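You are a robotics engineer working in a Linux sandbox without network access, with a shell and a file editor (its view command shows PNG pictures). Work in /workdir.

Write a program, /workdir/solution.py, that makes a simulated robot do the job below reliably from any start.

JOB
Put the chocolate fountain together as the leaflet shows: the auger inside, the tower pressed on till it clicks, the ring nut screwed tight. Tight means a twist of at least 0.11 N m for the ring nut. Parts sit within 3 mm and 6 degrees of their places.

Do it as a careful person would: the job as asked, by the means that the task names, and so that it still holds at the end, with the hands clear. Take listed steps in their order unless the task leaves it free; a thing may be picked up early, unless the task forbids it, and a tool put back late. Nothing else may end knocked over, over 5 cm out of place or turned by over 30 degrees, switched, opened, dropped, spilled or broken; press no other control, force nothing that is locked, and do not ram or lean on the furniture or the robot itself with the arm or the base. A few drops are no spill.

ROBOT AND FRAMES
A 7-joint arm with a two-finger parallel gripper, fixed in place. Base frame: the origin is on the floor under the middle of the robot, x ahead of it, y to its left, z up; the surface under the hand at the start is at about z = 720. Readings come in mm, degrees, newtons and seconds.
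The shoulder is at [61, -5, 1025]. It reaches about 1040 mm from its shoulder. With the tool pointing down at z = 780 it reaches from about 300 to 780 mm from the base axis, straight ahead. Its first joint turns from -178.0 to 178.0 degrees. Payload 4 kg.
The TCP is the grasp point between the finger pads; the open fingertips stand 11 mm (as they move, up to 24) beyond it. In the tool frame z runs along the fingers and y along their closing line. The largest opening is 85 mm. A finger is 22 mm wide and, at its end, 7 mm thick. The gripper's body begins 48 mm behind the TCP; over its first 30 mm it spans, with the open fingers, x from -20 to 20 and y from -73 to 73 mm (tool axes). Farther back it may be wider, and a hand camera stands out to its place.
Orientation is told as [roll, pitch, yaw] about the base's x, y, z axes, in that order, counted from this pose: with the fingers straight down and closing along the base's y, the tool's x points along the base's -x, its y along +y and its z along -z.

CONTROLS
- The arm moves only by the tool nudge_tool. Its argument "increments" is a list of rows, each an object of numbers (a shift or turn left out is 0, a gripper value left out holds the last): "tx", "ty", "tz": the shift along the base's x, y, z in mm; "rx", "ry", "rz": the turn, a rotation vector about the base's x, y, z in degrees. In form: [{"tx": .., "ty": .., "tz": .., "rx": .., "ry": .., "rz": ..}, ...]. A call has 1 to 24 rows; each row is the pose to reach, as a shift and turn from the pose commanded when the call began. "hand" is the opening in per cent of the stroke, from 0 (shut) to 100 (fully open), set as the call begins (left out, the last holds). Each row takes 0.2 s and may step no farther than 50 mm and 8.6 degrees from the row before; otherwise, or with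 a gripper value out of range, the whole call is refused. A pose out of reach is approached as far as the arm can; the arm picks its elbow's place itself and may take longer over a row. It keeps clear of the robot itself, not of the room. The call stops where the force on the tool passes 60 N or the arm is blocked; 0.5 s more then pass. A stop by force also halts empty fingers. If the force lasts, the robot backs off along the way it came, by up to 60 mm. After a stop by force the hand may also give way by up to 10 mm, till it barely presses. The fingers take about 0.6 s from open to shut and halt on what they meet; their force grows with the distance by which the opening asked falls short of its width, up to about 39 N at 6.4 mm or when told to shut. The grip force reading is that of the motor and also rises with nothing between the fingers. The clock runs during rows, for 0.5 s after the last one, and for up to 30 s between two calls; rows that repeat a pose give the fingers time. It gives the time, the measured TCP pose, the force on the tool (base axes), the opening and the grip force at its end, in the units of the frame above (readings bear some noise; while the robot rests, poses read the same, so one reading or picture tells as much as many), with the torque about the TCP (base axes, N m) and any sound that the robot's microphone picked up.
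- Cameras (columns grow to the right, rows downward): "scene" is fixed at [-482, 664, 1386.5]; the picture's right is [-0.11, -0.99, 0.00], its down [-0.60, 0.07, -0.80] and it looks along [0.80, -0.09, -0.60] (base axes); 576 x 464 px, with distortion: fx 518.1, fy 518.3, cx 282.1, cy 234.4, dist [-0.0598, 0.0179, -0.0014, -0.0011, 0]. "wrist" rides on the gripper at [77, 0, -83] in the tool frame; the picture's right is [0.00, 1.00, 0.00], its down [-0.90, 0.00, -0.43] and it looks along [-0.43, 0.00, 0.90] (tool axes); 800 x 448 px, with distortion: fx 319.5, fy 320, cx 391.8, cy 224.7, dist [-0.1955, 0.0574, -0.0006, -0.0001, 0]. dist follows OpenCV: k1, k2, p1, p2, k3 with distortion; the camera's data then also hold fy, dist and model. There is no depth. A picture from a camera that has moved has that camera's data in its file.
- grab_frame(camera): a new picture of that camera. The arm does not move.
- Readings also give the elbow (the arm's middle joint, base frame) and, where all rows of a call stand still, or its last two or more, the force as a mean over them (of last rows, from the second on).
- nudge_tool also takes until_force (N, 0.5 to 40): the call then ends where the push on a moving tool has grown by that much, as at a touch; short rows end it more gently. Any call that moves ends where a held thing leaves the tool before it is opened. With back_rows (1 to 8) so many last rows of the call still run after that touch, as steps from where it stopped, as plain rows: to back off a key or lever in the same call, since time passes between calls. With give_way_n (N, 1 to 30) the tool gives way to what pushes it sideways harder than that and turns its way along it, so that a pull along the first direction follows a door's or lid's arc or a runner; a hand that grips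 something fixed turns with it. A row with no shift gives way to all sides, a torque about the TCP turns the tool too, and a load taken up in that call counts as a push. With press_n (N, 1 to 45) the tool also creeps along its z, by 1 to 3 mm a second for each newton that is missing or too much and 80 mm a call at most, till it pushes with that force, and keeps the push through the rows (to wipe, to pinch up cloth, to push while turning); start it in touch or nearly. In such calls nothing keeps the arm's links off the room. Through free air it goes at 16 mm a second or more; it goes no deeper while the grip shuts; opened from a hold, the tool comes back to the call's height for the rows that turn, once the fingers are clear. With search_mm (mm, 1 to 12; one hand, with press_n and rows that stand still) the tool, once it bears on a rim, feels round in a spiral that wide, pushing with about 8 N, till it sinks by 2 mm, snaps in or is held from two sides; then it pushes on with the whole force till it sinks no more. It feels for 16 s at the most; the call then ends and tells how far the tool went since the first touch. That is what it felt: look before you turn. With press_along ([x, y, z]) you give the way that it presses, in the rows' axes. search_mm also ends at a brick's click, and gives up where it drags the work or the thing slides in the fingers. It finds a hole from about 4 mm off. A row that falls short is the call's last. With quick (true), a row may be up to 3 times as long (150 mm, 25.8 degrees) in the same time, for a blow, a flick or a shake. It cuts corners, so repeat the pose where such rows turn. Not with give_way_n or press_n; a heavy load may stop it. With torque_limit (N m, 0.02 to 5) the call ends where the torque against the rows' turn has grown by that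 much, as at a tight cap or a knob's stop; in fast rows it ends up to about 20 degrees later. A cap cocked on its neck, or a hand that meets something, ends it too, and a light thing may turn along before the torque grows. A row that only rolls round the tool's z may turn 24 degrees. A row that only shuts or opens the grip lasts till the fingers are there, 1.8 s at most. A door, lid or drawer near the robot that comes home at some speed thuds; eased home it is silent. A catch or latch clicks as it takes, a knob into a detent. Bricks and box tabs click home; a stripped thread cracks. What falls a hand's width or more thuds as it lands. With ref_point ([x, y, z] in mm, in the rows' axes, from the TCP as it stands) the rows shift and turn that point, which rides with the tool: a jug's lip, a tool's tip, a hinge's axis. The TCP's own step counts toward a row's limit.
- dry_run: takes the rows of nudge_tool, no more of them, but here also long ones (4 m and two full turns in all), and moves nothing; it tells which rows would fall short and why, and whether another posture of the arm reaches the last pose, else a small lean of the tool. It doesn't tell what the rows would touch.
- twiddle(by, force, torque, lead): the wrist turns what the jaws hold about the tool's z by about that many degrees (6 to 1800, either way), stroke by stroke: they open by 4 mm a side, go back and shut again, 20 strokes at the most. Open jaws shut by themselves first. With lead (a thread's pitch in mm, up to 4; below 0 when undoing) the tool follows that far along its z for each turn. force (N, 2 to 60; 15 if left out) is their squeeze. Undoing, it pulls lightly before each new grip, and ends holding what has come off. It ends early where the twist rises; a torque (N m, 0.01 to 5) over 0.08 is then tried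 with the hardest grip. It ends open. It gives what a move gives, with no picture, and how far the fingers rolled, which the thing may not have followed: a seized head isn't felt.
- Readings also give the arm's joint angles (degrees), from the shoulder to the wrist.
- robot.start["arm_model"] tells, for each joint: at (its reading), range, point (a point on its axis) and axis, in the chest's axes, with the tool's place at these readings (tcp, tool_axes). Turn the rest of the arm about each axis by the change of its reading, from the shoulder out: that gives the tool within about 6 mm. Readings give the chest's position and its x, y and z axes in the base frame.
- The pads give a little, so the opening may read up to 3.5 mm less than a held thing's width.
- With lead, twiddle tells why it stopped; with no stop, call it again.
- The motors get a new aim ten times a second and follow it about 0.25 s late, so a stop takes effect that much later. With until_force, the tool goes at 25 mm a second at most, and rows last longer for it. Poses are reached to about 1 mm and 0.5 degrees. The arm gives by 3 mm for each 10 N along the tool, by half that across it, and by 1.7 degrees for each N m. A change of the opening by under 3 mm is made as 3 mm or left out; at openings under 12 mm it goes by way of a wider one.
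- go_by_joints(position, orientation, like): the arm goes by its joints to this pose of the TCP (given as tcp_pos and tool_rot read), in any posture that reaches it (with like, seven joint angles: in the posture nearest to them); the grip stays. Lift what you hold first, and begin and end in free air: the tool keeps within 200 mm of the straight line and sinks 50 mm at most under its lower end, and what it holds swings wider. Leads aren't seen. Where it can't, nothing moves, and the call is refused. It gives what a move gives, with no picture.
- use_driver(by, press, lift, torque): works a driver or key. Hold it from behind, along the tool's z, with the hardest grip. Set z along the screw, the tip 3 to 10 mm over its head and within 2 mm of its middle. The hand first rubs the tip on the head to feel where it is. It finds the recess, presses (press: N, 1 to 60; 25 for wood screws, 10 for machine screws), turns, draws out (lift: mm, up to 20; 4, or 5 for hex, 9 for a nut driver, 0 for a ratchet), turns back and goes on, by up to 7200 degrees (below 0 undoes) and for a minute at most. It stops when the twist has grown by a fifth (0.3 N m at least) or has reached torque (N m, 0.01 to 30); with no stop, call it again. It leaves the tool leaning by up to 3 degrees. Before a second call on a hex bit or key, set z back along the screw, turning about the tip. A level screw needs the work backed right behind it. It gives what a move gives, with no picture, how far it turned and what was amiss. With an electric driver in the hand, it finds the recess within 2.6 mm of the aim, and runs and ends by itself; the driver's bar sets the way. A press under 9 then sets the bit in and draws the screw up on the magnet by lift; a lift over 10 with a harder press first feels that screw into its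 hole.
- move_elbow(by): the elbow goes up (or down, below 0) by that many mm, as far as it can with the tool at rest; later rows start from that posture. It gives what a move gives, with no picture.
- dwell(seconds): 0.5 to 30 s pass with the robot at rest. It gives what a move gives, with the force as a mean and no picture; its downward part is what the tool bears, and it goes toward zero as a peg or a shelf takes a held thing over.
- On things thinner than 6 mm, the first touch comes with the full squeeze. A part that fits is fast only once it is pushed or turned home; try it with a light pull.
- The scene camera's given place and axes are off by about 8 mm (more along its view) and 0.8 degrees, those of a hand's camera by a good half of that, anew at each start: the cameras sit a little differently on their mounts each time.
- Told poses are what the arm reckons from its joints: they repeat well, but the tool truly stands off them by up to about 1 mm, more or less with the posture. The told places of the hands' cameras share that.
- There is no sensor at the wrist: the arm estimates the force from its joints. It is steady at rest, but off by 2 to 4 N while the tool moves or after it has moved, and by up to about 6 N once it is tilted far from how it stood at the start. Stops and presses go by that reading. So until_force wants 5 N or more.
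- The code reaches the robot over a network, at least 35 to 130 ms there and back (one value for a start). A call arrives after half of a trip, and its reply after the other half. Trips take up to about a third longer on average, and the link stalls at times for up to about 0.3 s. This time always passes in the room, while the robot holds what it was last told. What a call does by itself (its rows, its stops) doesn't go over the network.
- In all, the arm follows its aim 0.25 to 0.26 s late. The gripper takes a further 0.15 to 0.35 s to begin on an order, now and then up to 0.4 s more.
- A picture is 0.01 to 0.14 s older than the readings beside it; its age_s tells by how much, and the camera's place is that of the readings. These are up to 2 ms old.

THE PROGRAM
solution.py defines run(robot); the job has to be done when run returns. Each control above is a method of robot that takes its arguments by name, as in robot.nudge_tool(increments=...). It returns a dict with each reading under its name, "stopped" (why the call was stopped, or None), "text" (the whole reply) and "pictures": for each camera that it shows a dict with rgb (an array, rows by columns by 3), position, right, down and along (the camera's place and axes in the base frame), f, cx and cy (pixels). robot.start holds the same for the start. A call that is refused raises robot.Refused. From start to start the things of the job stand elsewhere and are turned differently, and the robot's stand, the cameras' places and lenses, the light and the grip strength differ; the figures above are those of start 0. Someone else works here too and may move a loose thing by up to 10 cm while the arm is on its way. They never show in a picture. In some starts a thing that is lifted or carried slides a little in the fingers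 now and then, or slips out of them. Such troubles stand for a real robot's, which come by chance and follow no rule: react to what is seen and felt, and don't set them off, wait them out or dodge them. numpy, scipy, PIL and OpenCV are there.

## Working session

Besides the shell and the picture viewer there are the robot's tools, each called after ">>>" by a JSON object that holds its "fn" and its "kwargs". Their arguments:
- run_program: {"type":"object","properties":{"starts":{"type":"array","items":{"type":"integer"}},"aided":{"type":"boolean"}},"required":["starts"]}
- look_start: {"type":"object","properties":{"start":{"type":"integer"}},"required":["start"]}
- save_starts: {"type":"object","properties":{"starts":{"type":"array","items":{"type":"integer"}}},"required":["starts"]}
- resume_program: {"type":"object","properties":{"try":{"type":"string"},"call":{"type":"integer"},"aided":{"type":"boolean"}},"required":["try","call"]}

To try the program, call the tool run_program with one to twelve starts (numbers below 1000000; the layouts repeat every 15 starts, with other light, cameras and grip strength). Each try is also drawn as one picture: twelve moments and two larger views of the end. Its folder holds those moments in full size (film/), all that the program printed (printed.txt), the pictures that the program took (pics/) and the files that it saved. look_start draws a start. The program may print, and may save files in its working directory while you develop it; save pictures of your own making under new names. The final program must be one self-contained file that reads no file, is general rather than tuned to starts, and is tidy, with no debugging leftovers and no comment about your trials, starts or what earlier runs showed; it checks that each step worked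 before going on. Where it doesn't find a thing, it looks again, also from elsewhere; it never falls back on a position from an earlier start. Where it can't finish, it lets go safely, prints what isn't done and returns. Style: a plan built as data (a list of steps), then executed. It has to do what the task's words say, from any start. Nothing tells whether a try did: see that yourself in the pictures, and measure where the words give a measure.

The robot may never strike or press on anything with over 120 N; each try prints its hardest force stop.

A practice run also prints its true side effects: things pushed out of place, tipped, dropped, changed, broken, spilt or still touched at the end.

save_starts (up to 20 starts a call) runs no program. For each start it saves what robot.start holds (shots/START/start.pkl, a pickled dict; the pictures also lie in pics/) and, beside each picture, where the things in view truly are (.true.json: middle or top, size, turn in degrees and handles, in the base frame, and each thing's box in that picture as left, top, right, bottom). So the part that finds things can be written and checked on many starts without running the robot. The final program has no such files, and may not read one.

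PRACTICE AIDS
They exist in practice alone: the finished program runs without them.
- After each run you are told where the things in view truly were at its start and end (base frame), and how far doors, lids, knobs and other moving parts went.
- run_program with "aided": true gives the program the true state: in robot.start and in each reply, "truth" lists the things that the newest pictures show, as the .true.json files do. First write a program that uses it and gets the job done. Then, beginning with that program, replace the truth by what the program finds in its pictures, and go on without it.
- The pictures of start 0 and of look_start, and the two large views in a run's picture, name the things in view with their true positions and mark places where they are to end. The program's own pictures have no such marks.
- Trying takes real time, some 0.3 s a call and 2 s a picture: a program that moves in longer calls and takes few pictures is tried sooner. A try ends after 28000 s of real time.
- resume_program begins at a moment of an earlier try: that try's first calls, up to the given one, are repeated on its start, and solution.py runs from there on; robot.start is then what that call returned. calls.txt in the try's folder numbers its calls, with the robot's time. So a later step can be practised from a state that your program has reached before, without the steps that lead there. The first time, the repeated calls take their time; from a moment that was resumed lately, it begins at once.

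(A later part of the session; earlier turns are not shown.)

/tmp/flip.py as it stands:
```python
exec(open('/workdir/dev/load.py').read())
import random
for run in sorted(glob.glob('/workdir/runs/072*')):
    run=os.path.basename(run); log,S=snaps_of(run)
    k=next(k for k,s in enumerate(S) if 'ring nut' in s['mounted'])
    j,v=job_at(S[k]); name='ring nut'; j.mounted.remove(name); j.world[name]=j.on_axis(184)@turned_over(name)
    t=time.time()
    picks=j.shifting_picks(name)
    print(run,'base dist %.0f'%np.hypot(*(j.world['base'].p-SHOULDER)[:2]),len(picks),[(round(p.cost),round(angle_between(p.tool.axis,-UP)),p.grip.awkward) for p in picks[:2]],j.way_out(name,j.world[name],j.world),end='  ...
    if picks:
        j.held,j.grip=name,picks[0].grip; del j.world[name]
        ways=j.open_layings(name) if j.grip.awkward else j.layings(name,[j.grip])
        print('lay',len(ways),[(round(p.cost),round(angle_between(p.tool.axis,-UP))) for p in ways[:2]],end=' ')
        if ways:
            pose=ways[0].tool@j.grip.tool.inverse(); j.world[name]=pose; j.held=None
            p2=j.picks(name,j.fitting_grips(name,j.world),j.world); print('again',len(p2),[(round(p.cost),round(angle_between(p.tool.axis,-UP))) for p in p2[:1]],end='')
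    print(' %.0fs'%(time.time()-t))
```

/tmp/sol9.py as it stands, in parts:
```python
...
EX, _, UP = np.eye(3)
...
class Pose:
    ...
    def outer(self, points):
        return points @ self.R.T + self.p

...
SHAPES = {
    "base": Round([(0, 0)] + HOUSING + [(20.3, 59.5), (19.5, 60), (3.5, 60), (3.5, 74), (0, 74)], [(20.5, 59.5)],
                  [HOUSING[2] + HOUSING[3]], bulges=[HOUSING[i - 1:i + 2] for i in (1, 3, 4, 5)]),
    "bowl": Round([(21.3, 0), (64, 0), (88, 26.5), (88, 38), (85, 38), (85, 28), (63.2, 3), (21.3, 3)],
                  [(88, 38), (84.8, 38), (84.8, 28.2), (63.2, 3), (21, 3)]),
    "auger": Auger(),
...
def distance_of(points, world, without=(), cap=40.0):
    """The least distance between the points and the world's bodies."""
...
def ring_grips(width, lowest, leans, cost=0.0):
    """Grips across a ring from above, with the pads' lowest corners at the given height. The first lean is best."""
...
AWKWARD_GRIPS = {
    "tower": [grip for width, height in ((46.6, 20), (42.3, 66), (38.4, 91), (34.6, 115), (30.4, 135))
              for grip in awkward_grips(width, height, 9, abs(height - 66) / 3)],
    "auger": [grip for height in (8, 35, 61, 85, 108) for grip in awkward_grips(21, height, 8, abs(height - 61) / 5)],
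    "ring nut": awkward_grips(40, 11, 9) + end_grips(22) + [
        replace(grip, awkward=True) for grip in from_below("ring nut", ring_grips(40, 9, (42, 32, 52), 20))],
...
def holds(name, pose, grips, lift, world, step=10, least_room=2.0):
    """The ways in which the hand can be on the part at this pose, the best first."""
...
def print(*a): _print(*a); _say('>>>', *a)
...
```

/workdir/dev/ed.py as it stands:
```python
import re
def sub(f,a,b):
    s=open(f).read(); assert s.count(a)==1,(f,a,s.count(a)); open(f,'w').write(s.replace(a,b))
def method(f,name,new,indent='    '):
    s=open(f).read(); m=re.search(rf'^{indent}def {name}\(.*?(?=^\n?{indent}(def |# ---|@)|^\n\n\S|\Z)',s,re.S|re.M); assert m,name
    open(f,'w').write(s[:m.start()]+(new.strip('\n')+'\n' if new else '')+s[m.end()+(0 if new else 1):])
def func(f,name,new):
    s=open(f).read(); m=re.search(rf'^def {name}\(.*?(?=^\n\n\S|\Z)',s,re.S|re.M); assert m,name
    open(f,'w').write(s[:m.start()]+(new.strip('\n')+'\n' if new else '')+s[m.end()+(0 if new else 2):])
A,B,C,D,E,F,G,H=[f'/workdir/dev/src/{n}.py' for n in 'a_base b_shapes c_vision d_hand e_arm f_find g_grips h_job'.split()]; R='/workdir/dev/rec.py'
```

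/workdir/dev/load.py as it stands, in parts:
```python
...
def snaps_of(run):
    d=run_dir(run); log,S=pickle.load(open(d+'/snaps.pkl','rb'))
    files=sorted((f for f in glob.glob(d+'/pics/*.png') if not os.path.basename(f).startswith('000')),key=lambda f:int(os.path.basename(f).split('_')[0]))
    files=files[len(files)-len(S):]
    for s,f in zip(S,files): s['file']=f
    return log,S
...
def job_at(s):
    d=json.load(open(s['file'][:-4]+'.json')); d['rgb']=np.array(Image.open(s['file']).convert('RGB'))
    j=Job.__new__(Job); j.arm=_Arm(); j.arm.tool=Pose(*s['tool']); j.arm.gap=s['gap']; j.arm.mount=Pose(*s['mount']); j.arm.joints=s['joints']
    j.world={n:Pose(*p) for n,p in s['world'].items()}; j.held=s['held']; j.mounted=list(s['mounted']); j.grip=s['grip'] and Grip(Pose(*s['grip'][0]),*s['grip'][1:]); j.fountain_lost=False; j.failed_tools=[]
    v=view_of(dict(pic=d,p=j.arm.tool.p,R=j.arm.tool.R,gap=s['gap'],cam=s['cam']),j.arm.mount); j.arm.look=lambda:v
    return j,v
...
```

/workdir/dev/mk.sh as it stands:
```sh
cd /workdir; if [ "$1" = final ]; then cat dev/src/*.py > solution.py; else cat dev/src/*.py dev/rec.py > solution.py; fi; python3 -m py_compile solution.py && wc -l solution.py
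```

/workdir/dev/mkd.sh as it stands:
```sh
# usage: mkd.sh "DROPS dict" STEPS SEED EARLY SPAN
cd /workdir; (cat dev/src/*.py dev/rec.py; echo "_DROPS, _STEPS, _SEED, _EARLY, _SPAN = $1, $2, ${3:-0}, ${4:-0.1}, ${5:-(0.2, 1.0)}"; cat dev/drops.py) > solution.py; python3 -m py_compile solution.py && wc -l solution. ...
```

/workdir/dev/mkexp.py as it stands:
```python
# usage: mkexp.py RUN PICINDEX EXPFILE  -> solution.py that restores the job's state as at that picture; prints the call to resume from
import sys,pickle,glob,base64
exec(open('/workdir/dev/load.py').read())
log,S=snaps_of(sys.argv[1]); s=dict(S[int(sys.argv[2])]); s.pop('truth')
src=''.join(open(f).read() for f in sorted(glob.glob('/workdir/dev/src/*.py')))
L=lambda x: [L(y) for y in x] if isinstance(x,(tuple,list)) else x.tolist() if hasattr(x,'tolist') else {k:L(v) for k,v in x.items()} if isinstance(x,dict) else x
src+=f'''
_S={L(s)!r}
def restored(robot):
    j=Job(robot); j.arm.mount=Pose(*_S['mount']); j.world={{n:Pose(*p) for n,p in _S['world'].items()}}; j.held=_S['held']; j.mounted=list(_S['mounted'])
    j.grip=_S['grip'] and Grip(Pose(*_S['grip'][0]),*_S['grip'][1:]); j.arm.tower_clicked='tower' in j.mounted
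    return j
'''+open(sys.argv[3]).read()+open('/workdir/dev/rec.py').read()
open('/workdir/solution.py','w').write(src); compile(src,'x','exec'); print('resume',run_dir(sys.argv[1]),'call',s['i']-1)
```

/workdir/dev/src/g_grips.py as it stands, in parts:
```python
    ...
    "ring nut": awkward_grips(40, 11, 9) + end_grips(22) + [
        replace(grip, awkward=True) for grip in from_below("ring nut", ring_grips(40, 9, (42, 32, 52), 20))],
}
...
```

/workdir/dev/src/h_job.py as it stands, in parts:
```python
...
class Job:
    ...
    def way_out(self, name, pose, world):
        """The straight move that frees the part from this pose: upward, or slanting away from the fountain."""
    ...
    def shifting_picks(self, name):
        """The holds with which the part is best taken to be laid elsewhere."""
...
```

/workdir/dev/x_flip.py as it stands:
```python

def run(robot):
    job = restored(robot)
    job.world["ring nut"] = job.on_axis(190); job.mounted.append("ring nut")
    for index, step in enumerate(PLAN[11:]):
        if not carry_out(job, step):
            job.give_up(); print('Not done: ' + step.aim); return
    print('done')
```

>>> {"fn": "resume_program", "kwargs": {"try": "087_start11", "call": 558, "aided": true}}

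```text
start 11: the program ran to its end; ended at 1345 s after 216 calls; force stops 0; side effects: none; picture: runs/088_start11/film.png
truly, at the start (base frame, mm): crown middle [11.0, 728.0, 725.0], turned 15.0 degrees; fountain bowl middle [212.0, 672.0, 745.0], turned -45.0 degrees; auger middle [495.0, 452.0, 787.0], turned -45.0 degrees; large tier middle [444.0, 249.0, 739.0], turned 63.0 degrees; medium tier middle [180.0, 520.0, 739.0], turned -45.0 degrees; small tier middle [336.0, 357.0, 739.0], turned -45.0 degrees; fountain tower middle [546.0, 481.0, 748.0], turned 75.0 degrees; ring nut middle [492.0, 555.0, 735.0], turned 172.0 degrees
truly, at the end (base frame, mm): crown middle [357.0, 527.0, 912.0], turned -34.0 degrees; fountain bowl middle [357.0, 527.0, 797.0], turned -40.0 degrees; auger middle [357.0, 527.0, 847.0], turned -40.0 degrees; large tier middle [357.0, 527.0, 834.0], turned 80.0 degrees; medium tier middle [357.0, 527.0, 860.0], turned -30.0 degrees; small tier middle [358.0, 527.0, 886.0], turned -33.0 degrees; fountain tower middle [357.0, 527.0, 854.0], turned 139.0 degrees; ring nut middle [357.0, 527.0, 921.0], turned 128.0 degrees; fountain base middle [357.0, 527.0, 763.0], turned -45.0 degrees; chocolate fountain kit board middle [325.0, 495.0, 730.0], turned -45.0 degrees
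set the ring nut on its thread: the hand can't get at the ring nut
set the ring nut on its thread: the hand can't get at the ring nut
set the ring nut on its thread: the hand can't get at the ring nut
set the ring nut on its thread: the hand can't get at the ring nut
set the ring nut on its thread: the hand can't get at the ring nut
done
```

```bash
cd /workdir; cut -c1-200 runs/088_start11/log.txt | head -70
```

```text
[12 p1 949s]   nut at [  0.5  -0.2 183.4] lean 0.3 J [60.  44.4 -1.5 54.8  1.3 80.9 -0.9] ERR [-0.9 -0.7  0.8] tilt 0/180
[13 p1 952s] >>> set the ring nut on its thread: the hand can't get at the ring nut
[17 p2 958s] >>> set the ring nut on its thread: the hand can't get at the ring nut
[21 p3 963s] >>> set the ring nut on its thread: the hand can't get at the ring nut
[25 p4 969s] >>> set the ring nut on its thread: the hand can't get at the ring nut
[29 p5 974s] >>> set the ring nut on its thread: the hand can't get at the ring nut
[33 p6 980s] TAKE ring nut cost 63 lean 42 open 56 [  80.   55.    0.   53.   39.   90. -116.]
[37 p7 991s]   close look 0.67 [-0.6  0.3 -0.5] 0.6deg ERR [-1.4 -0.4  0.3] tilt 179/180
[43 p8 1000s]   grip [ 0.2  1.  -0.4] 0.3deg sup 0.80 at [ -0.6  -1.1 240.1] tilt 179.4 ERR [-1.1 -0.2  0.1] tilt 179/180
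[43 p8 1000s]   gap 39.6
[43 p8 1000s] PUT DOWN ring nut [497.6 296.4 755. ]
[47 p9 1012s]   grip [-0.2 -0.1  1. ] 1.0deg sup 0.79 at [ 130.8 -223.1   53.4] tilt 89.5 ERR [-1.7 -0.7  0.5] tilt 89/90
[49 p9 1016s] nudge_tool heard None | stopped in row 7: TOUCH [498.0, 297.0, 756.1] [-1.4, -1.6, 0.1] 39.6 
[56 p11 1026s] TAKE ring nut cost 11 lean 1 open 62 [37. 48.  0. 90.  1. 42. 97.]
[61 p12 1050s]   close look 0.84 [ 1.2 -0.5 -0.1] 0.4deg ERR [ 0.1 -0.9  0.1] tilt 90/90
[67 p13 1059s]   grip [ 0.  -0.5 -0.4] 0.7deg sup 0.68 at [ 132.3 -222.8   54.3] tilt 89.8 ERR [-0.  -0.6  0.3] tilt 90/90
[67 p13 1059s]   gap 40.0
[67 p13 1059s] PUT DOWN ring nut [487.8 299.2 752.2]
[71 p14 1072s]   grip [-0.1 -0.3  0.2] 0.4deg sup 0.72 at [ 126.3 -219.5   42.1] tilt 25.1 ERR [-0.5 -0.9  0.1] tilt 25/25
[73 p14 1076s] nudge_tool heard None | stopped in row 8: TOUCH [487.3, 299.3, 752.2] [-1.6, -1.2, 0.2] 40.0 
[82 p16 1094s] TAKE ring nut cost 21 lean 1 open 56 [ 37.  48.   0.  91.   2.  41. 102.]
[87 p17 1106s]   close look 0.67 [-1.2  1.  -0.1] 8.1deg ERR [-0.7 -0.3  2. ] tilt 1/0
[93 p18 1116s]   grip [-0.2 -1.5  1.3] 1.1deg sup 0.73 at [ 125.1 -222.4   34.1] tilt 0.4 ERR [-0.2 -0.7  0.1] tilt 0/0
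[93 p18 1116s]   gap 39.2
[99 p19 1124s]   grip [-0.5  0.1  0.1] 0.1deg sup 0.63 at [  0.4  -0.2 217.4] tilt 0.3 ERR [-0.  -0.6  0.1] tilt 0/0
[105 p19 1130s]   lower [ -0.4   0.  218.4] -> [  0.1   0.1 205.1] F [-0.3 -0.3 -0.5]
[107 p20 1132s]   grip [0.1 0.1 0.3] 0.4deg sup 0.65 at [  0.1   0.1 205.4] tilt 0.5 ERR [-0.3 -0.3  0.8] tilt 0/1
[109 p20 1135s]   lower [  0.1   0.1 205.2] -> [  0.    0.3 190.4] F [-0.4  0.1 -0.5]
[113 p21 1140s]   SEAT ring nut ('[ 0.5 -0.4 -0.9] 1.0deg', '0.73') ERR [-0.2 -0.5  0.6] tilt 1/0 ERR [-0.5 -0.2  1.5] tilt 0/0
[126 p23 1157s]   nut at [ -0.5  -0.2 189.6] lean 0.4 J [60.6 44.1  0.2 55.3  0.1 80.3  0.3] ERR [-0.6 -0.9  0.7] tilt 0/0
[143 p25 1184s]   nut at [ -0.9   0.4 187.9] lean 0.6 J [  72.1   45.1   26.7   56.8  -18.9   81.2 -123.8] ERR [-1.2 -0.2  0.2] tilt 0/0
[151 p26 1205s]   nut at [ -0.7   0.3 186.6] lean 1.0 J [  71.7   44.5   25.5   58.   -18.2   80.  -124.3] ERR [-1.  -0.3 -0.2] tilt 0/0
[161 p27 1228s]   nut at [ -0.7   0.3 185.5] lean 1.0 J [  71.    44.5   23.7   57.8  -16.6   79.7 -125.2] ERR [-1.  -0.3  0.7] tilt 0/0
[170 p28 1250s]   nut at [ -0.5   0.5 183.6] lean 0.4 J [  70.1   44.8   22.3   56.7  -16.    80.7 -125.8] ERR [-0.8 -0.  -0.1] tilt 0/0
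[178 p29 1271s]   nut at [ -0.7   0.3 183.3] lean 1.3 J [  70.4   44.2   22.    57.9  -15.6   79.2 -125.8] ERR [-0.9 -0.3  0.5] tilt 0/0
[189 p31 1293s]   nut at [ -0.8  -0.1 183.6] lean 0.1 J [ 68.2  45.3  17.6  57.7 -12.8  78.6 -77.3] ERR [-1.1 -0.5  0.7] tilt 0/0
[193 p32 1300s]   nut at [ -0.2   0.1 183.7] lean 0.4 J [ 52.3  46.3 -19.5  57.1  14.5  78.5  76.5] ERR [-0.6 -0.4  0.8] tilt 0/0
[194 p32 1304s]   NUT h 183.6 [ -0.5   0.  183.6] tool [ 0.1  0.3 16.9] J7 -0 ERR [-0.8 -0.5  0.8] tilt 0/0
[197 p32 1318s] twiddle heard None | the twist at the wrist rose to the torque asked for [356.7, 526.2, 943.3] [-1.9, -1.7, -0.3] 58.0 2.0
[201 p33 1323s]   nut at [ -0.7  -0.1 183.5] lean 0.1 J [ 67.7  45.2  16.5  57.8 -11.9  78.4 -77.9] ERR [-1.  -0.6  0.7] tilt 0/0
[205 p34 1330s]   nut at [ -0.    0.2 183.7] lean 0.3 J [ 51.7  46.5 -20.5  57.   15.   78.4  76.5] ERR [-0.3 -0.3  0.8] tilt 0/0
[211 p34 1337s]   NUT h 183.6 [ -0.4   0.  183.6] tool [ 0.3  0.4 17.9] J7 -1 ERR [-0.7 -0.4  0.7] tilt 0/0
[216 p35 1345s] >>> done
[216 p35 1345s] CPU 55 s
```

```bash
cd /workdir; cat > /tmp/flip3.py <<'E'
exec(open('/workdir/dev/load.py').read())
log,S=snaps_of('088_start11')
for k in (2,3,6):
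    j,v=job_at(S[k]); name='ring nut'; pose=j.world[name]
    print(k,pose.p-j.world['base'].p,pose.tilt,j.way_out(name,pose,j.world),len(j.shifting_picks(name)), distance_of(pose.outer(SHAPES[name].skin),j.world,[name]))
    print(len(holds(name,pose,AWKWARD_GRIPS[name],35*UP,j.world,step=30)))
E
python3 /tmp/flip3.py
```

```text
2 [  0.46  -0.25 205.41] 179.9998854065279 [ 0.  0. 35.] 0 -0.5
0
3 [  0.57  -0.4  205.69] 179.9998854065279 [ 0.  0. 35.] 0 -0.5
0
6 [  0.74  -0.49 205.74] 179.9998854065279 [ 0.  0. 35.] 0 -0.5
0
```

```bash
cd /workdir; python3 - <<'E'
exec(open('dev/ed.py').read())
sub(G,'ring_grips(40, 9, (42, 32, 52), 20)','ring_grips(40, 11.5, (42, 32, 52), 20)')
E
python3 /tmp/flip3.py; python3 /tmp/flip.py | head -4;  python3 dev/mkexp.py 087_start9 82 dev/x_flip.py
```

```text
2 [  0.46  -0.25 205.41] 179.9998854065279 [ 0.  0. 35.] 234 -0.5
36
3 [  0.57  -0.4  205.69] 179.9998854065279 [ 0.  0. 35.] 234 -0.5
36
6 [  0.74  -0.49 205.74] 179.9998854065279 [ 0.  0. 35.] 234 -0.5
36
072_start2010 base dist 685 200 [(46, 42, True), (46, 42, True)] [ 0.  0. 35.] lay 21 [(23, 48), (26, 49)] again 0 [] 5s
072_start2011 base dist 605 240 [(46, 42, True), (46, 42, True)] [ 0.  0. 35.] lay 21 [(22, 48), (22, 48)] again 0 [] 6s
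072_start2012 base dist 528 268 [(46, 42, True), (46, 42, True)] [ 0.  0. 35.] lay 21 [(23, 48), (22, 48)] again 0 [] 6s
072_start2013 base dist 707 188 [(46, 42, True), (46, 42, True)] [ 0.  0. 35.] lay 21 [(22, 48), (23, 48)] again 0 [] 5s
resume /workdir/runs/087_start9 call 459
```

>>> {"fn": "resume_program", "kwargs": {"try": "087_start9", "call": 459, "aided": true}}

```text
start 9: the program ran to its end; ended at 1192 s after 212 calls; force stops 0; side effects: none; picture: runs/089_start9/film.png
truly, at the start (base frame, mm): crown middle [86.0, 605.0, 731.0], turned 155.0 degrees; fountain bowl middle [248.0, 636.0, 745.0], turned -45.0 degrees; auger middle [530.0, 417.0, 787.0], turned -45.0 degrees; large tier middle [475.0, 204.0, 739.0], turned 12.0 degrees; medium tier middle [216.0, 484.0, 739.0], turned -45.0 degrees; small tier middle [371.0, 322.0, 739.0], turned -45.0 degrees; fountain tower middle [630.0, 376.0, 748.0], turned -54.0 degrees; ring nut middle [239.0, 375.0, 737.0], turned -68.0 degrees; fountain base middle [393.0, 491.0, 763.0], turned -45.0 degrees; chocolate fountain kit board middle [361.0, 460.0, 730.0], turned -45.0 degrees
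truly, at the end (base frame, mm): crown middle [392.0, 491.0, 912.0], turned -21.0 degrees; fountain bowl middle [392.0, 492.0, 797.0], turned -79.0 degrees; auger middle [392.0, 491.0, 847.0], turned -30.0 degrees; large tier middle [392.0, 491.0, 833.0], turned -42.0 degrees; medium tier middle [393.0, 492.0, 859.0], turned -101.0 degrees; small tier middle [392.0, 491.0, 885.0], turned -23.0 degrees; fountain tower middle [392.0, 492.0, 854.0], turned 101.0 degrees; ring nut middle [392.0, 492.0, 921.0], turned -158.0 degrees; fountain base middle [392.0, 492.0, 763.0], turned -45.0 degrees; chocolate fountain kit board middle [361.0, 460.0, 730.0], turned -45.0 degrees
set the ring nut on its thread: the ring nut was upside down
done
```

```bash
cd /workdir; cp -r dev/src dev/src_089
sh dev/mkd.sh "{'medium tier':1,'crown':1,'ring nut':1}" 15 7 0.5 "(0.05, 0.8)"
```

```text
2208 solution.py
```

>>> {"fn": "run_program", "kwargs": {"starts": [18,19,22,23,25,27], "aided": true}}

```text
start 18: the program ran to its end; ended at 1510 s after 898 calls; force stops 0; side effects: none; picture: runs/090_start18/film.png
truly, at the start (base frame, mm): crown middle [-5.0, 730.0, 731.0], turned -94.0 degrees; fountain bowl middle [141.0, 813.0, 745.0], turned -45.0 degrees; auger middle [424.0, 594.0, 787.0], turned -45.0 degrees; large tier middle [445.0, 405.0, 739.0], turned -161.0 degrees; medium tier middle [110.0, 661.0, 739.0], turned -45.0 degrees; small tier middle [269.0, 453.0, 739.0], turned 110.0 degrees; fountain tower middle [506.0, 563.0, 748.0], turned -55.0 degrees; ring nut middle [385.0, 529.0, 737.0], turned 75.0 degrees; chocolate fountain kit board middle [255.0, 636.0, 730.0], turned -45.0 degrees; fountain base middle [286.0, 668.0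, 763.0], turned -45.0 degrees
truly, at the end (base frame, mm): crown middle [286.0, 669.0, 912.0], turned -117.0 degrees; fountain bowl middle [286.0, 669.0, 797.0], turned -83.0 degrees; auger middle [286.0, 668.0, 847.0], turned -30.0 degrees; large tier middle [286.0, 669.0, 834.0], turned -36.0 degrees; medium tier middle [286.0, 669.0, 860.0], turned -65.0 degrees; small tier middle [287.0, 669.0, 886.0], turned -116.0 degrees; fountain tower middle [286.0, 669.0, 854.0], turned -93.0 degrees; ring nut middle [286.0, 669.0, 921.0], turned -96.0 degrees; fountain base middle [286.0, 669.0, 763.0], turned -45.0 degrees; chocolate fountain kit board middle [255.0, 637.0, 730.0], turned -45.0 degrees
slide the medium tier down the tower: the medium tier has left the fingers
put the crown on: the crown has left the fingers
set the ring nut on its thread: the ring nut has left the fingers
set the ring nut on its thread: the ring nut does not sit right
set the ring nut on its thread: the ring nut was upside down
The fountain is put together.

start 19: the program ran to its end; ended at 902 s after 528 calls; force stops 0; side effects: none; picture: runs/090_start19/film.png
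truly, at the start (base frame, mm): crown middle [496.0, 509.0, 729.0], turned 110.0 degrees; fountain bowl middle [675.0, 375.0, 745.0], turned -90.0 degrees; auger middle [720.0, 20.0, 787.0], turned -89.0 degrees; large tier middle [526.0, -158.0, 738.0], turned -73.0 degrees; medium tier middle [545.0, 290.0, 739.0], turned -90.0 degrees; small tier middle [497.0, 129.0, 739.0], turned -67.0 degrees; fountain tower middle [768.0, 10.0, 747.0], turned 112.0 degrees; ring nut middle [735.0, -126.0, 737.0], turned 90.0 degrees; fountain base middle [675.0, 170.0, 763.0], turned -90.0 degrees; chocolate fountain kit board middle [630.0, 170.0, 730.0], turned -90.0 degrees
truly, at the end (base frame, mm): crown middle [676.0, 171.0, 912.0], turned 39.0 degrees; fountain bowl middle [676.0, 171.0, 797.0], turned -139.0 degrees; auger middle [676.0, 171.0, 847.0], turned -70.0 degrees; large tier middle [676.0, 171.0, 834.0], turned -23.0 degrees; medium tier middle [676.0, 170.0, 860.0], turned -151.0 degrees; small tier middle [676.0, 170.0, 886.0], turned -107.0 degrees; fountain tower middle [676.0, 171.0, 854.0], turned -107.0 degrees; ring nut middle [676.0, 171.0, 921.0], turned 85.0 degrees; fountain base middle [676.0, 171.0, 763.0], turned -90.0 degrees; chocolate fountain kit board middle [630.0, 170.0, 730.0], turned -90.0 degrees
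slide the medium tier down the tower: the medium tier has left the fingers
put the crown on: the crown has left the fingers
set the ring nut on its thread: the ring nut has left the fingers
The fountain is put together.

start 22: the program ran to its end; ended at 943 s after 531 calls; force stops 0; side effects: none; picture: runs/090_start22/film.png
truly, at the start (base frame, mm): crown middle [59.0, 618.0, 729.0], turned 78.0 degrees; fountain bowl middle [283.0, 672.0, 745.0], turned -45.0 degrees; auger middle [566.0, 452.0, 787.0], turned -45.0 degrees; large tier middle [554.0, 283.0, 739.0], turned -133.0 degrees; medium tier middle [251.0, 520.0, 739.0], turned -45.0 degrees; small tier middle [391.0, 353.0, 739.0], turned -35.0 degrees; fountain tower middle [656.0, 504.0, 742.0], turned 47.0 degrees; ring nut middle [313.0, 405.0, 737.0], turned -53.0 degrees; chocolate fountain kit board middle [396.0, 495.0, 730.0], turned -45.0 degrees; fountain base middle [428.0, 527.0, 763.0], turned -45.0 degrees
truly, at the end (base frame, mm): crown middle [427.0, 527.0, 912.0], turned 167.0 degrees; fountain bowl middle [428.0, 528.0, 797.0], turned -69.0 degrees; auger middle [428.0, 527.0, 847.0], turned -30.0 degrees; large tier middle [427.0, 527.0, 833.0], turned 5.0 degrees; medium tier middle [427.0, 527.0, 859.0], turned 140.0 degrees; small tier middle [427.0, 527.0, 885.0], turned 129.0 degrees; fountain tower middle [427.0, 527.0, 854.0], turned 141.0 degrees; ring nut middle [427.0, 527.0, 921.0], turned 106.0 degrees; fountain base middle [428.0, 527.0, 763.0], turned -45.0 degrees; chocolate fountain kit board middle [396.0, 495.0, 730.0], turned -45.0 degrees
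slide the medium tier down the tower: the medium tier has left the fingers
put the crown on: the crown has left the fingers
set the ring nut on its thread: the ring nut has left the fingers
The fountain is put together.

start 23: the program ran to its end; ended at 1055 s after 644 calls; force stops 0; side effects: none; picture: runs/090_start23/film.png
truly, at the start (base frame, mm): crown middle [372.0, 481.0, 729.0], turned -162.0 degrees; fountain bowl middle [616.0, 360.0, 745.0], turned -174.0 degrees; auger middle [620.0, 20.0, 787.0], turned -90.0 degrees; large tier middle [463.0, -101.0, 739.0], turned -177.0 degrees; medium tier middle [445.0, 290.0, 739.0], turned -90.0 degrees; small tier middle [402.0, 127.0, 739.0], turned 48.0 degrees; fountain tower middle [596.0, -62.0, 747.0], turned -56.0 degrees; ring nut middle [691.0, 12.0, 735.0], turned 159.0 degrees
truly, at the end (base frame, mm): crown middle [576.0, 170.0, 912.0], turned 94.0 degrees; fountain bowl middle [575.0, 171.0, 797.0], turned 146.0 degrees; auger middle [575.0, 171.0, 847.0], turned -70.0 degrees; large tier middle [575.0, 170.0, 834.0], turned -127.0 degrees; medium tier middle [575.0, 170.0, 860.0], turned -152.0 degrees; small tier middle [576.0, 171.0, 886.0], turned 78.0 degrees; fountain tower middle [575.0, 170.0, 854.0], turned -45.0 degrees; ring nut middle [575.0, 170.0, 921.0], turned 144.0 degrees; fountain base middle [575.0, 170.0, 763.0], turned -90.0 degrees; chocolate fountain kit board middle [530.0, 170.0, 730.0], turned -90.0 degrees
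slide the medium tier down the tower: the medium tier has left the fingers
put the crown on: the crown has left the fingers
set the ring nut on its thread: the ring nut has left the fingers
The fountain is put together.

start 25: the program ran to its end; ended at 1200 s after 732 calls; force stops 0; side effects: none; picture: runs/090_start25/film.png
truly, at the start (base frame, mm): crown middle [453.0, 503.0, 731.0], turned -62.0 degrees; fountain bowl middle [625.0, 425.0, 745.0], turned -90.0 degrees; auger middle [670.0, 70.0, 787.0], turned -90.0 degrees; large tier middle [479.0, -91.0, 738.0], turned -137.0 degrees; medium tier middle [495.0, 340.0, 739.0], turned -90.0 degrees; small tier middle [444.0, 150.0, 739.0], turned 121.0 degrees; fountain tower middle [676.0, 16.0, 748.0], turned 8.0 degrees; ring nut middle [744.0, 197.0, 734.0], turned -96.0 degrees
truly, at the end (base frame, mm): crown middle [625.0, 221.0, 912.0], turned -83.0 degrees; fountain bowl middle [626.0, 220.0, 797.0], turned -123.0 degrees; auger middle [626.0, 220.0, 847.0], turned -80.0 degrees; large tier middle [626.0, 221.0, 834.0], turned -92.0 degrees; medium tier middle [626.0, 221.0, 860.0], turned -134.0 degrees; small tier middle [626.0, 220.0, 886.0], turned 155.0 degrees; fountain tower middle [626.0, 220.0, 854.0], turned -171.0 degrees; ring nut middle [626.0, 220.0, 921.0], turned -129.0 degrees; fountain base middle [626.0, 220.0, 763.0], turned -90.0 degrees; chocolate fountain kit board middle [580.0, 220.0, 730.0], turned -90.0 degrees
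slide the medium tier down the tower: the medium tier has left the fingers
put the crown on: the fingers did not shut on the crown as planned
put the crown on: the crown has left the fingers
set the ring nut on its thread: the ring nut has to be taken another way
set the ring nut on its thread: the ring nut has left the fingers
The fountain is put together.

start 27: the program ran to its end; ended at 1005 s after 576 calls; force stops 0; side effects: none; picture: runs/090_start27/film.png
truly, at the start (base frame, mm): crown middle [467.0, 548.0, 731.0], turned -25.0 degrees; fountain bowl middle [675.0, 485.0, 745.0], turned -4.0 degrees; auger middle [670.0, 120.0, 787.0], turned -90.0 degrees; large tier middle [561.0, -46.0, 739.0], turned -151.0 degrees; medium tier middle [495.0, 390.0, 739.0], turned -90.0 degrees; small tier middle [471.0, 195.0, 739.0], turned -67.0 degrees; fountain tower middle [733.0, -28.0, 747.0], turned 49.0 degrees; ring nut middle [742.0, 250.0, 735.0], turned 119.0 degrees
truly, at the end (base frame, mm): crown middle [625.0, 270.0, 912.0], turned -75.0 degrees; fountain bowl middle [626.0, 270.0, 797.0], turned 17.0 degrees; auger middle [625.0, 271.0, 847.0], turned -71.0 degrees; large tier middle [625.0, 270.0, 833.0], turned -91.0 degrees; medium tier middle [625.0, 270.0, 859.0], turned -167.0 degrees; small tier middle [625.0, 270.0, 885.0], turned -27.0 degrees; fountain tower middle [625.0, 270.0, 854.0], turned -155.0 degrees; ring nut middle [625.0, 270.0, 921.0], turned -113.0 degrees; fountain base middle [625.0, 271.0, 763.0], turned -90.0 degrees; chocolate fountain kit board middle [580.0, 270.0, 730.0], turned -90.0 degrees
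slide the medium tier down the tower: the medium tier has left the fingers
put the crown on: the crown has left the fingers
set the ring nut on its thread: the ring nut has left the fingers
The fountain is put together.
```

```bash
cd /workdir; sh dev/mk.sh final; cp solution.py dev/final_091.py; awk 'length>120' solution.py; python3 -m pyflakes solution.py 2>/dev/null; sed -n 1,40p solution.py; grep -n -i "open(\|truth\|start [0-9]\|trial\|debug\|print(" solution.py
```

```text
2105 solution.py
"""Assembles the chocolate fountain: bowl, auger, tower, three tiers, crown and ring nut.

Every part is a body of revolution. Its outline is fitted to the edges in the wrist camera's pictures,
on the table, in the fingers and on the fountain. Lengths are in mm, angles in degrees, forces in N.
"""
import re
from contextlib import suppress
from copy import copy
from dataclasses import dataclass, replace
from functools import lru_cache, partial
from itertools import islice, product, takewhile
from operator import attrgetter

import cv2
import numpy as np
from scipy.spatial import ConvexHull
from scipy.spatial.transform import Rotation


class Trouble(Exception):
    """A step did not go as planned."""


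# ---------------------------------------------------------------- geometry

EX, _, UP = np.eye(3)


def unit(v):
    return v / (np.linalg.norm(v, axis=-1, keepdims=True) + 1e-12)


def turn(vector):
    return Rotation.from_rotvec(np.asarray(vector, float), degrees=True).as_matrix()


def turn_of(matrix):
    return Rotation.from_matrix(matrix).as_rotvec(degrees=True)


2092:            print(f"{step.aim}: {trouble}")
2103:            print("Not done: " + "; ".join(later.aim for later in PLAN[index:]) + ".")
2105:    print("The fountain is put together.")
```

>>> {"fn": "run_program", "kwargs": {"starts": [5010,5011,5012,5013,5014,5015,5016,5017,5018,5019,5020,5021]}}

```text
start 5010: the program ran to its end; ended at 786 s after 483 calls; force stops 0; side effects: none; picture: runs/091_start5010/film.png
truly, at the start (base frame, mm): crown middle [2.0, 691.0, 731.0], turned 21.0 degrees; fountain bowl middle [177.0, 778.0, 745.0], turned -45.0 degrees; auger middle [460.0, 559.0, 787.0], turned -45.0 degrees; large tier middle [421.0, 392.0, 739.0], turned -45.0 degrees; medium tier middle [145.0, 626.0, 739.0], turned -45.0 degrees; small tier middle [265.0, 455.0, 739.0], turned 13.0 degrees; fountain tower middle [544.0, 439.0, 748.0], turned 160.0 degrees; ring nut middle [331.0, 328.0, 734.0], turned -134.0 degrees; chocolate fountain kit board middle [290.0, 601.0, 730.0], turned -45.0 degrees; fountain base middle [322.0, 633.0, 763.0], turned -45.0 degrees
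truly, at the end (base frame, mm): crown middle [322.0, 633.0, 912.0], turned -6.0 degrees; fountain bowl middle [321.0, 633.0, 797.0], turned -78.0 degrees; auger middle [322.0, 633.0, 847.0], turned -30.0 degrees; large tier middle [322.0, 634.0, 834.0], turned -50.0 degrees; medium tier middle [322.0, 633.0, 860.0], turned -61.0 degrees; small tier middle [322.0, 634.0, 886.0], turned 78.0 degrees; fountain tower middle [322.0, 633.0, 854.0], turned -105.0 degrees; ring nut middle [322.0, 633.0, 921.0], turned 104.0 degrees; fountain base middle [322.0, 633.0, 763.0], turned -45.0 degrees; chocolate fountain kit board middle [290.0, 601.0, 730.0], turned -45.0 degrees; chocolate fountain leaflet middle [437.0, 834.0, 853.0], turned -44.0 degrees
The fountain is put together.

start 5011: the program ran to its end; ended at 826 s after 482 calls; force stops 0; side effects: none; picture: runs/091_start5011/film.png
truly, at the start (base frame, mm): crown middle [440.0, 479.0, 731.0], turned 151.0 degrees; fountain bowl middle [625.0, 425.0, 745.0], turned -90.0 degrees; auger middle [670.0, 70.0, 787.0], turned -90.0 degrees; large tier middle [468.0, -52.0, 739.0], turned -83.0 degrees; medium tier middle [495.0, 340.0, 739.0], turned -90.0 degrees; small tier middle [451.0, 143.0, 739.0], turned -25.0 degrees; fountain tower middle [677.0, -75.0, 748.0], turned 3.0 degrees; ring nut middle [738.0, 179.0, 735.0], turned -97.0 degrees; fountain base middle [625.0, 220.0, 763.0], turned -90.0 degrees; chocolate fountain kit board middle [580.0, 220.0, 730.0], turned -90.0 degrees
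truly, at the end (base frame, mm): crown middle [625.0, 221.0, 912.0], turned 124.0 degrees; fountain bowl middle [625.0, 221.0, 797.0], turned -121.0 degrees; auger middle [625.0, 220.0, 847.0], turned -81.0 degrees; large tier middle [625.0, 220.0, 834.0], turned -24.0 degrees; medium tier middle [626.0, 220.0, 860.0], turned -131.0 degrees; small tier middle [626.0, 221.0, 886.0], turned -65.0 degrees; fountain tower middle [625.0, 220.0, 854.0], turned -165.0 degrees; ring nut middle [625.0, 220.0, 921.0], turned 48.0 degrees; fountain base middle [625.0, 220.0, 763.0], turned -90.0 degrees; chocolate fountain kit board middle [580.0, 220.0, 730.0], turned -90.0 degrees
The fountain is put together.

start 5012: the program ran to its end; ended at 799 s after 478 calls; force stops 0; side effects: none; picture: runs/091_start5012/film.png
truly, at the start (base frame, mm): crown middle [426.0, 480.0, 725.0], turned 155.0 degrees; fountain bowl middle [575.0, 325.0, 745.0], turned -90.0 degrees; auger middle [620.0, -30.0, 787.0], turned -91.0 degrees; large tier middle [429.0, -167.0, 739.0], turned 44.0 degrees; medium tier middle [445.0, 240.0, 739.0], turned -90.0 degrees; small tier middle [426.0, 47.0, 739.0], turned -173.0 degrees; fountain tower middle [590.0, -77.0, 748.0], turned 95.0 degrees; ring nut middle [688.0, -244.0, 731.0], turned -43.0 degrees; fountain base middle [575.0, 120.0, 763.0], turned -90.0 degrees; chocolate fountain kit board middle [530.0, 120.0, 730.0], turned -90.0 degrees
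truly, at the end (base frame, mm): crown middle [575.0, 120.0, 912.0], turned 114.0 degrees; fountain bowl middle [576.0, 121.0, 797.0], turned -129.0 degrees; auger middle [575.0, 120.0, 847.0], turned -82.0 degrees; large tier middle [575.0, 121.0, 834.0], turned 105.0 degrees; medium tier middle [575.0, 120.0, 860.0], turned -90.0 degrees; small tier middle [575.0, 120.0, 886.0], turned -143.0 degrees; fountain tower middle [575.0, 120.0, 854.0], turned -167.0 degrees; ring nut middle [575.0, 120.0, 921.0], turned -63.0 degrees; fountain base middle [575.0, 120.0, 763.0], turned -90.0 degrees; chocolate fountain kit board middle [530.0, 120.0, 730.0], turned -90.0 degrees
put the bowl on the base: the bowl is no longer where it was
The fountain is put together.

start 5013: the program ran to its end; ended at 896 s after 516 calls; force stops 0; side effects: none; picture: runs/091_start5013/film.png
truly, at the start (base frame, mm): crown middle [-5.0, 730.0, 731.0], turned -94.0 degrees; fountain bowl middle [142.0, 813.0, 745.0], turned -45.0 degrees; auger middle [424.0, 594.0, 787.0], turned -45.0 degrees; large tier middle [445.0, 405.0, 739.0], turned -161.0 degrees; medium tier middle [110.0, 661.0, 739.0], turned -45.0 degrees; small tier middle [269.0, 452.0, 739.0], turned 110.0 degrees; fountain tower middle [507.0, 563.0, 748.0], turned -55.0 degrees; ring nut middle [385.0, 529.0, 737.0], turned 75.0 degrees; chocolate fountain kit board middle [255.0, 636.0, 730.0], turned -45.0 degrees; fountain base middle [287.0, 668.0, 763.0], turned -45.0 degrees
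truly, at the end (base frame, mm): crown middle [286.0, 669.0, 913.0], turned -111.0 degrees; fountain bowl middle [286.0, 669.0, 797.0], turned -83.0 degrees; auger middle [286.0, 669.0, 847.0], turned -30.0 degrees; large tier middle [286.0, 670.0, 834.0], turned -38.0 degrees; medium tier middle [286.0, 670.0, 860.0], turned -62.0 degrees; small tier middle [286.0, 669.0, 886.0], turned -17.0 degrees; fountain tower middle [286.0, 669.0, 855.0], turned -92.0 degrees; ring nut middle [286.0, 669.0, 922.0], turned 25.0 degrees; fountain base middle [286.0, 669.0, 763.0], turned -45.0 degrees; chocolate fountain kit board middle [255.0, 637.0, 730.0], turned -45.0 degrees
press the tower on over the auger: the tower has left the fingers
The fountain is put together.

start 5014: the program ran to its end; ended at 766 s after 478 calls; force stops 0; side effects: none; picture: runs/091_start5014/film.png
truly, at the start (base frame, mm): crown middle [496.0, 509.0, 729.0], turned 110.0 degrees; fountain bowl middle [675.0, 375.0, 745.0], turned -90.0 degrees; auger middle [720.0, 20.0, 787.0], turned -89.0 degrees; large tier middle [526.0, -158.0, 738.0], turned -73.0 degrees; medium tier middle [545.0, 290.0, 739.0], turned -90.0 degrees; small tier middle [497.0, 129.0, 739.0], turned -67.0 degrees; fountain tower middle [768.0, 10.0, 747.0], turned 112.0 degrees; ring nut middle [735.0, -126.0, 737.0], turned 90.0 degrees
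truly, at the end (base frame, mm): crown middle [675.0, 171.0, 912.0], turned 35.0 degrees; fountain bowl middle [675.0, 171.0, 797.0], turned -125.0 degrees; auger middle [675.0, 170.0, 847.0], turned -69.0 degrees; large tier middle [675.0, 171.0, 834.0], turned -23.0 degrees; medium tier middle [676.0, 171.0, 860.0], turned -83.0 degrees; small tier middle [675.0, 171.0, 886.0], turned -35.0 degrees; fountain tower middle [675.0, 170.0, 854.0], turned -105.0 degrees; ring nut middle [675.0, 170.0, 921.0], turned 82.0 degrees; fountain base middle [675.0, 170.0, 763.0], turned -90.0 degrees; chocolate fountain kit board middle [630.0, 170.0, 730.0], turned -90.0 degrees
The fountain is put together.

start 5015: the program ran to its end; ended at 763 s after 472 calls; force stops 0; side effects: none; picture: runs/091_start5015/film.png
truly, at the start (base frame, mm): crown middle [436.0, 473.0, 731.0], turned -171.0 degrees; fountain bowl middle [621.0, 379.0, 745.0], turned -13.0 degrees; auger middle [620.0, 20.0, 787.0], turned -90.0 degrees; large tier middle [408.0, -83.0, 739.0], turned -85.0 degrees; medium tier middle [445.0, 290.0, 739.0], turned -90.0 degrees; small tier middle [436.0, 97.0, 739.0], turned -21.0 degrees; fountain tower middle [556.0, -118.0, 748.0], turned 9.0 degrees; ring nut middle [590.0, -30.0, 737.0], turned 169.0 degrees; chocolate fountain kit board middle [530.0, 170.0, 730.0], turned -90.0 degrees; fountain base middle [575.0, 170.0, 763.0], turned -90.0 degrees
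truly, at the end (base frame, mm): crown middle [575.0, 171.0, 912.0], turned 155.0 degrees; fountain bowl middle [575.0, 171.0, 797.0], turned -55.0 degrees; auger middle [575.0, 171.0, 847.0], turned -70.0 degrees; large tier middle [574.0, 171.0, 834.0], turned -36.0 degrees; medium tier middle [575.0, 171.0, 860.0], turned -90.0 degrees; small tier middle [575.0, 171.0, 886.0], turned 9.0 degrees; fountain tower middle [575.0, 171.0, 854.0], turned -70.0 degrees; ring nut middle [575.0, 171.0, 921.0], turned 143.0 degrees; fountain base middle [575.0, 171.0, 763.0], turned -90.0 degrees; chocolate fountain kit board middle [530.0, 170.0, 730.0], turned -90.0 degrees
The fountain is put together.

start 5016: the program ran to its end; ended at 898 s after 554 calls; force stops 0; side effects: none; picture: runs/091_start5016/film.png
truly, at the start (base frame, mm): crown middle [17.0, 585.0, 731.0], turned 138.0 degrees; fountain bowl middle [177.0, 636.0, 745.0], turned -45.0 degrees; auger middle [460.0, 417.0, 787.0], turned -45.0 degrees; large tier middle [397.0, 282.0, 739.0], turned -175.0 degrees; medium tier middle [145.0, 484.0, 739.0], turned -45.0 degrees; small tier middle [212.0, 356.0, 739.0], turned -114.0 degrees; fountain tower middle [607.0, 215.0, 742.0], turned -142.0 degrees; ring nut middle [623.0, 331.0, 735.0], turned 146.0 degrees; fountain base middle [322.0, 491.0, 763.0], turned -45.0 degrees; chocolate fountain kit board middle [290.0, 460.0, 730.0], turned -45.0 degrees
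truly, at the end (base frame, mm): crown middle [322.0, 492.0, 912.0], turned 110.0 degrees; fountain bowl middle [322.0, 493.0, 797.0], turned -79.0 degrees; auger middle [322.0, 492.0, 847.0], turned -30.0 degrees; large tier middle [322.0, 492.0, 834.0], turned -170.0 degrees; medium tier middle [322.0, 492.0, 860.0], turned -43.0 degrees; small tier middle [322.0, 492.0, 886.0], turned -89.0 degrees; fountain tower middle [322.0, 492.0, 854.0], turned 156.0 degrees; ring nut middle [322.0, 492.0, 921.0], turned 168.0 degrees; fountain base middle [322.0, 492.0, 763.0], turned -45.0 degrees; chocolate fountain kit board middle [290.0, 460.0, 730.0], turned -45.0 degrees
put the bowl on the base: the bowl has left the fingers
The fountain is put together.

start 5017: the program ran to its end; ended at 876 s after 511 calls; force stops 0; side effects: none; picture: runs/091_start5017/film.png
truly, at the start (base frame, mm): crown middle [59.0, 618.0, 729.0], turned 78.0 degrees; fountain bowl middle [283.0, 672.0, 745.0], turned -45.0 degrees; auger middle [566.0, 452.0, 787.0], turned -45.0 degrees; large tier middle [554.0, 283.0, 739.0], turned -133.0 degrees; medium tier middle [251.0, 520.0, 739.0], turned -45.0 degrees; small tier middle [391.0, 353.0, 739.0], turned -35.0 degrees; fountain tower middle [656.0, 504.0, 742.0], turned 47.0 degrees; ring nut middle [313.0, 405.0, 737.0], turned -53.0 degrees; chocolate fountain kit board middle [396.0, 495.0, 730.0], turned -45.0 degrees; fountain base middle [428.0, 527.0, 763.0], turned -45.0 degrees
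truly, at the end (base frame, mm): crown middle [429.0, 527.0, 912.0], turned -9.0 degrees; fountain bowl middle [428.0, 528.0, 797.0], turned -69.0 degrees; auger middle [428.0, 528.0, 847.0], turned -30.0 degrees; large tier middle [428.0, 528.0, 833.0], turned 172.0 degrees; medium tier middle [429.0, 527.0, 859.0], turned -79.0 degrees; small tier middle [429.0, 528.0, 885.0], turned 10.0 degrees; fountain tower middle [428.0, 527.0, 854.0], turned -45.0 degrees; ring nut middle [428.0, 527.0, 921.0], turned -137.0 degrees; fountain base middle [428.0, 528.0, 763.0], turned -45.0 degrees; chocolate fountain kit board middle [396.0, 495.0, 730.0], turned -45.0 degrees
The fountain is put together.

start 5018: the program ran to its end; ended at 865 s after 510 calls; force stops 0; side effects: none; picture: runs/091_start5018/film.png
truly, at the start (base frame, mm): crown middle [372.0, 481.0, 729.0], turned -162.0 degrees; fountain bowl middle [616.0, 360.0, 745.0], turned -174.0 degrees; auger middle [620.0, 20.0, 787.0], turned -90.0 degrees; large tier middle [463.0, -101.0, 739.0], turned -177.0 degrees; medium tier middle [445.0, 290.0, 739.0], turned -90.0 degrees; small tier middle [402.0, 127.0, 739.0], turned 48.0 degrees; fountain tower middle [596.0, -62.0, 747.0], turned -56.0 degrees; ring nut middle [691.0, 12.0, 735.0], turned 159.0 degrees; chocolate fountain kit board middle [530.0, 170.0, 730.0], turned -90.0 degrees; fountain base middle [575.0, 170.0, 763.0], turned -90.0 degrees
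truly, at the end (base frame, mm): crown middle [575.0, 170.0, 912.0], turned 120.0 degrees; fountain bowl middle [576.0, 170.0, 797.0], turned -166.0 degrees; auger middle [576.0, 170.0, 847.0], turned -57.0 degrees; large tier middle [576.0, 170.0, 834.0], turned -168.0 degrees; medium tier middle [575.0, 171.0, 860.0], turned -120.0 degrees; small tier middle [575.0, 170.0, 886.0], turned 18.0 degrees; fountain tower middle [575.0, 170.0, 854.0], turned 125.0 degrees; ring nut middle [575.0, 170.0, 921.0], turned 135.0 degrees; fountain base middle [575.0, 170.0, 763.0], turned -90.0 degrees; chocolate fountain kit board middle [530.0, 170.0, 730.0], turned -90.0 degrees
put the crown on: the crown has left the fingers
The fountain is put together.

start 5019: the program ran to its end; ended at 911 s after 567 calls; force stops 0; side effects: none; picture: runs/091_start5019/film.png
truly, at the start (base frame, mm): crown middle [86.0, 605.0, 731.0], turned 155.0 degrees; fountain bowl middle [248.0, 636.0, 745.0], turned -45.0 degrees; auger middle [530.0, 417.0, 787.0], turned -45.0 degrees; large tier middle [475.0, 204.0, 739.0], turned 12.0 degrees; medium tier middle [216.0, 484.0, 739.0], turned -45.0 degrees; small tier middle [371.0, 322.0, 739.0], turned -45.0 degrees; fountain tower middle [630.0, 376.0, 748.0], turned -54.0 degrees; ring nut middle [239.0, 375.0, 737.0], turned -68.0 degrees
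truly, at the end (base frame, mm): crown middle [393.0, 491.0, 912.0], turned 121.0 degrees; fountain bowl middle [392.0, 492.0, 797.0], turned -70.0 degrees; auger middle [392.0, 492.0, 847.0], turned -32.0 degrees; large tier middle [393.0, 492.0, 834.0], turned 16.0 degrees; medium tier middle [392.0, 491.0, 860.0], turned -38.0 degrees; small tier middle [392.0, 492.0, 886.0], turned -70.0 degrees; fountain tower middle [393.0, 492.0, 854.0], turned 162.0 degrees; ring nut middle [393.0, 492.0, 921.0], turned -172.0 degrees; fountain base middle [393.0, 492.0, 763.0], turned -45.0 degrees; chocolate fountain kit board middle [361.0, 460.0, 730.0], turned -45.0 degrees
put the bowl on the base: the bowl is no longer where it was
slide the medium tier down the tower: the medium tier does not sit right
The fountain is put together.

start 5020: the program ran to its end; ended at 829 s after 494 calls; force stops 0; side effects: none; picture: runs/091_start5020/film.png
truly, at the start (base frame, mm): crown middle [453.0, 503.0, 731.0], turned -62.0 degrees; fountain bowl middle [625.0, 425.0, 745.0], turned -90.0 degrees; auger middle [670.0, 70.0, 787.0], turned -90.0 degrees; large tier middle [479.0, -91.0, 738.0], turned -137.0 degrees; medium tier middle [495.0, 340.0, 739.0], turned -90.0 degrees; small tier middle [444.0, 150.0, 739.0], turned 121.0 degrees; fountain tower middle [676.0, 16.0, 748.0], turned 8.0 degrees; ring nut middle [744.0, 197.0, 734.0], turned -96.0 degrees; chocolate fountain kit board middle [580.0, 220.0, 730.0], turned -90.0 degrees; fountain base middle [625.0, 220.0, 763.0], turned -90.0 degrees
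truly, at the end (base frame, mm): crown middle [625.0, 221.0, 912.0], turned -87.0 degrees; fountain bowl middle [625.0, 221.0, 797.0], turned -123.0 degrees; auger middle [625.0, 221.0, 847.0], turned -81.0 degrees; large tier middle [626.0, 221.0, 834.0], turned -87.0 degrees; medium tier middle [626.0, 221.0, 860.0], turned -130.0 degrees; small tier middle [626.0, 221.0, 886.0], turned 159.0 degrees; fountain tower middle [625.0, 220.0, 854.0], turned -164.0 degrees; ring nut middle [625.0, 220.0, 921.0], turned -120.0 degrees; fountain base middle [625.0, 220.0, 763.0], turned -90.0 degrees; chocolate fountain kit board middle [580.0, 220.0, 730.0], turned -90.0 degrees
set the ring nut on its thread: the ring nut has to be taken another way
The fountain is put together.

start 5021: the program ran to its end; ended at 776 s after 481 calls; force stops 0; side effects: none; picture: runs/091_start5021/film.png
truly, at the start (base frame, mm): crown middle [11.0, 728.0, 725.0], turned 15.0 degrees; fountain bowl middle [212.0, 672.0, 745.0], turned -45.0 degrees; auger middle [495.0, 452.0, 787.0], turned -45.0 degrees; large tier middle [444.0, 249.0, 739.0], turned 63.0 degrees; medium tier middle [180.0, 520.0, 739.0], turned -45.0 degrees; small tier middle [336.0, 357.0, 739.0], turned -45.0 degrees; fountain tower middle [546.0, 481.0, 748.0], turned 75.0 degrees; ring nut middle [492.0, 555.0, 735.0], turned 172.0 degrees
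truly, at the end (base frame, mm): crown middle [358.0, 527.0, 912.0], turned -20.0 degrees; fountain bowl middle [357.0, 527.0, 797.0], turned -71.0 degrees; auger middle [357.0, 527.0, 847.0], turned -40.0 degrees; large tier middle [357.0, 527.0, 833.0], turned 57.0 degrees; medium tier middle [357.0, 527.0, 859.0], turned -30.0 degrees; small tier middle [357.0, 528.0, 885.0], turned -70.0 degrees; fountain tower middle [357.0, 527.0, 854.0], turned 140.0 degrees; ring nut middle [357.0, 527.0, 921.0], turned 151.0 degrees; fountain base middle [357.0, 527.0, 763.0], turned -45.0 degrees; chocolate fountain kit board middle [325.0, 495.0, 730.0], turned -45.0 degrees
The fountain is put together.
```

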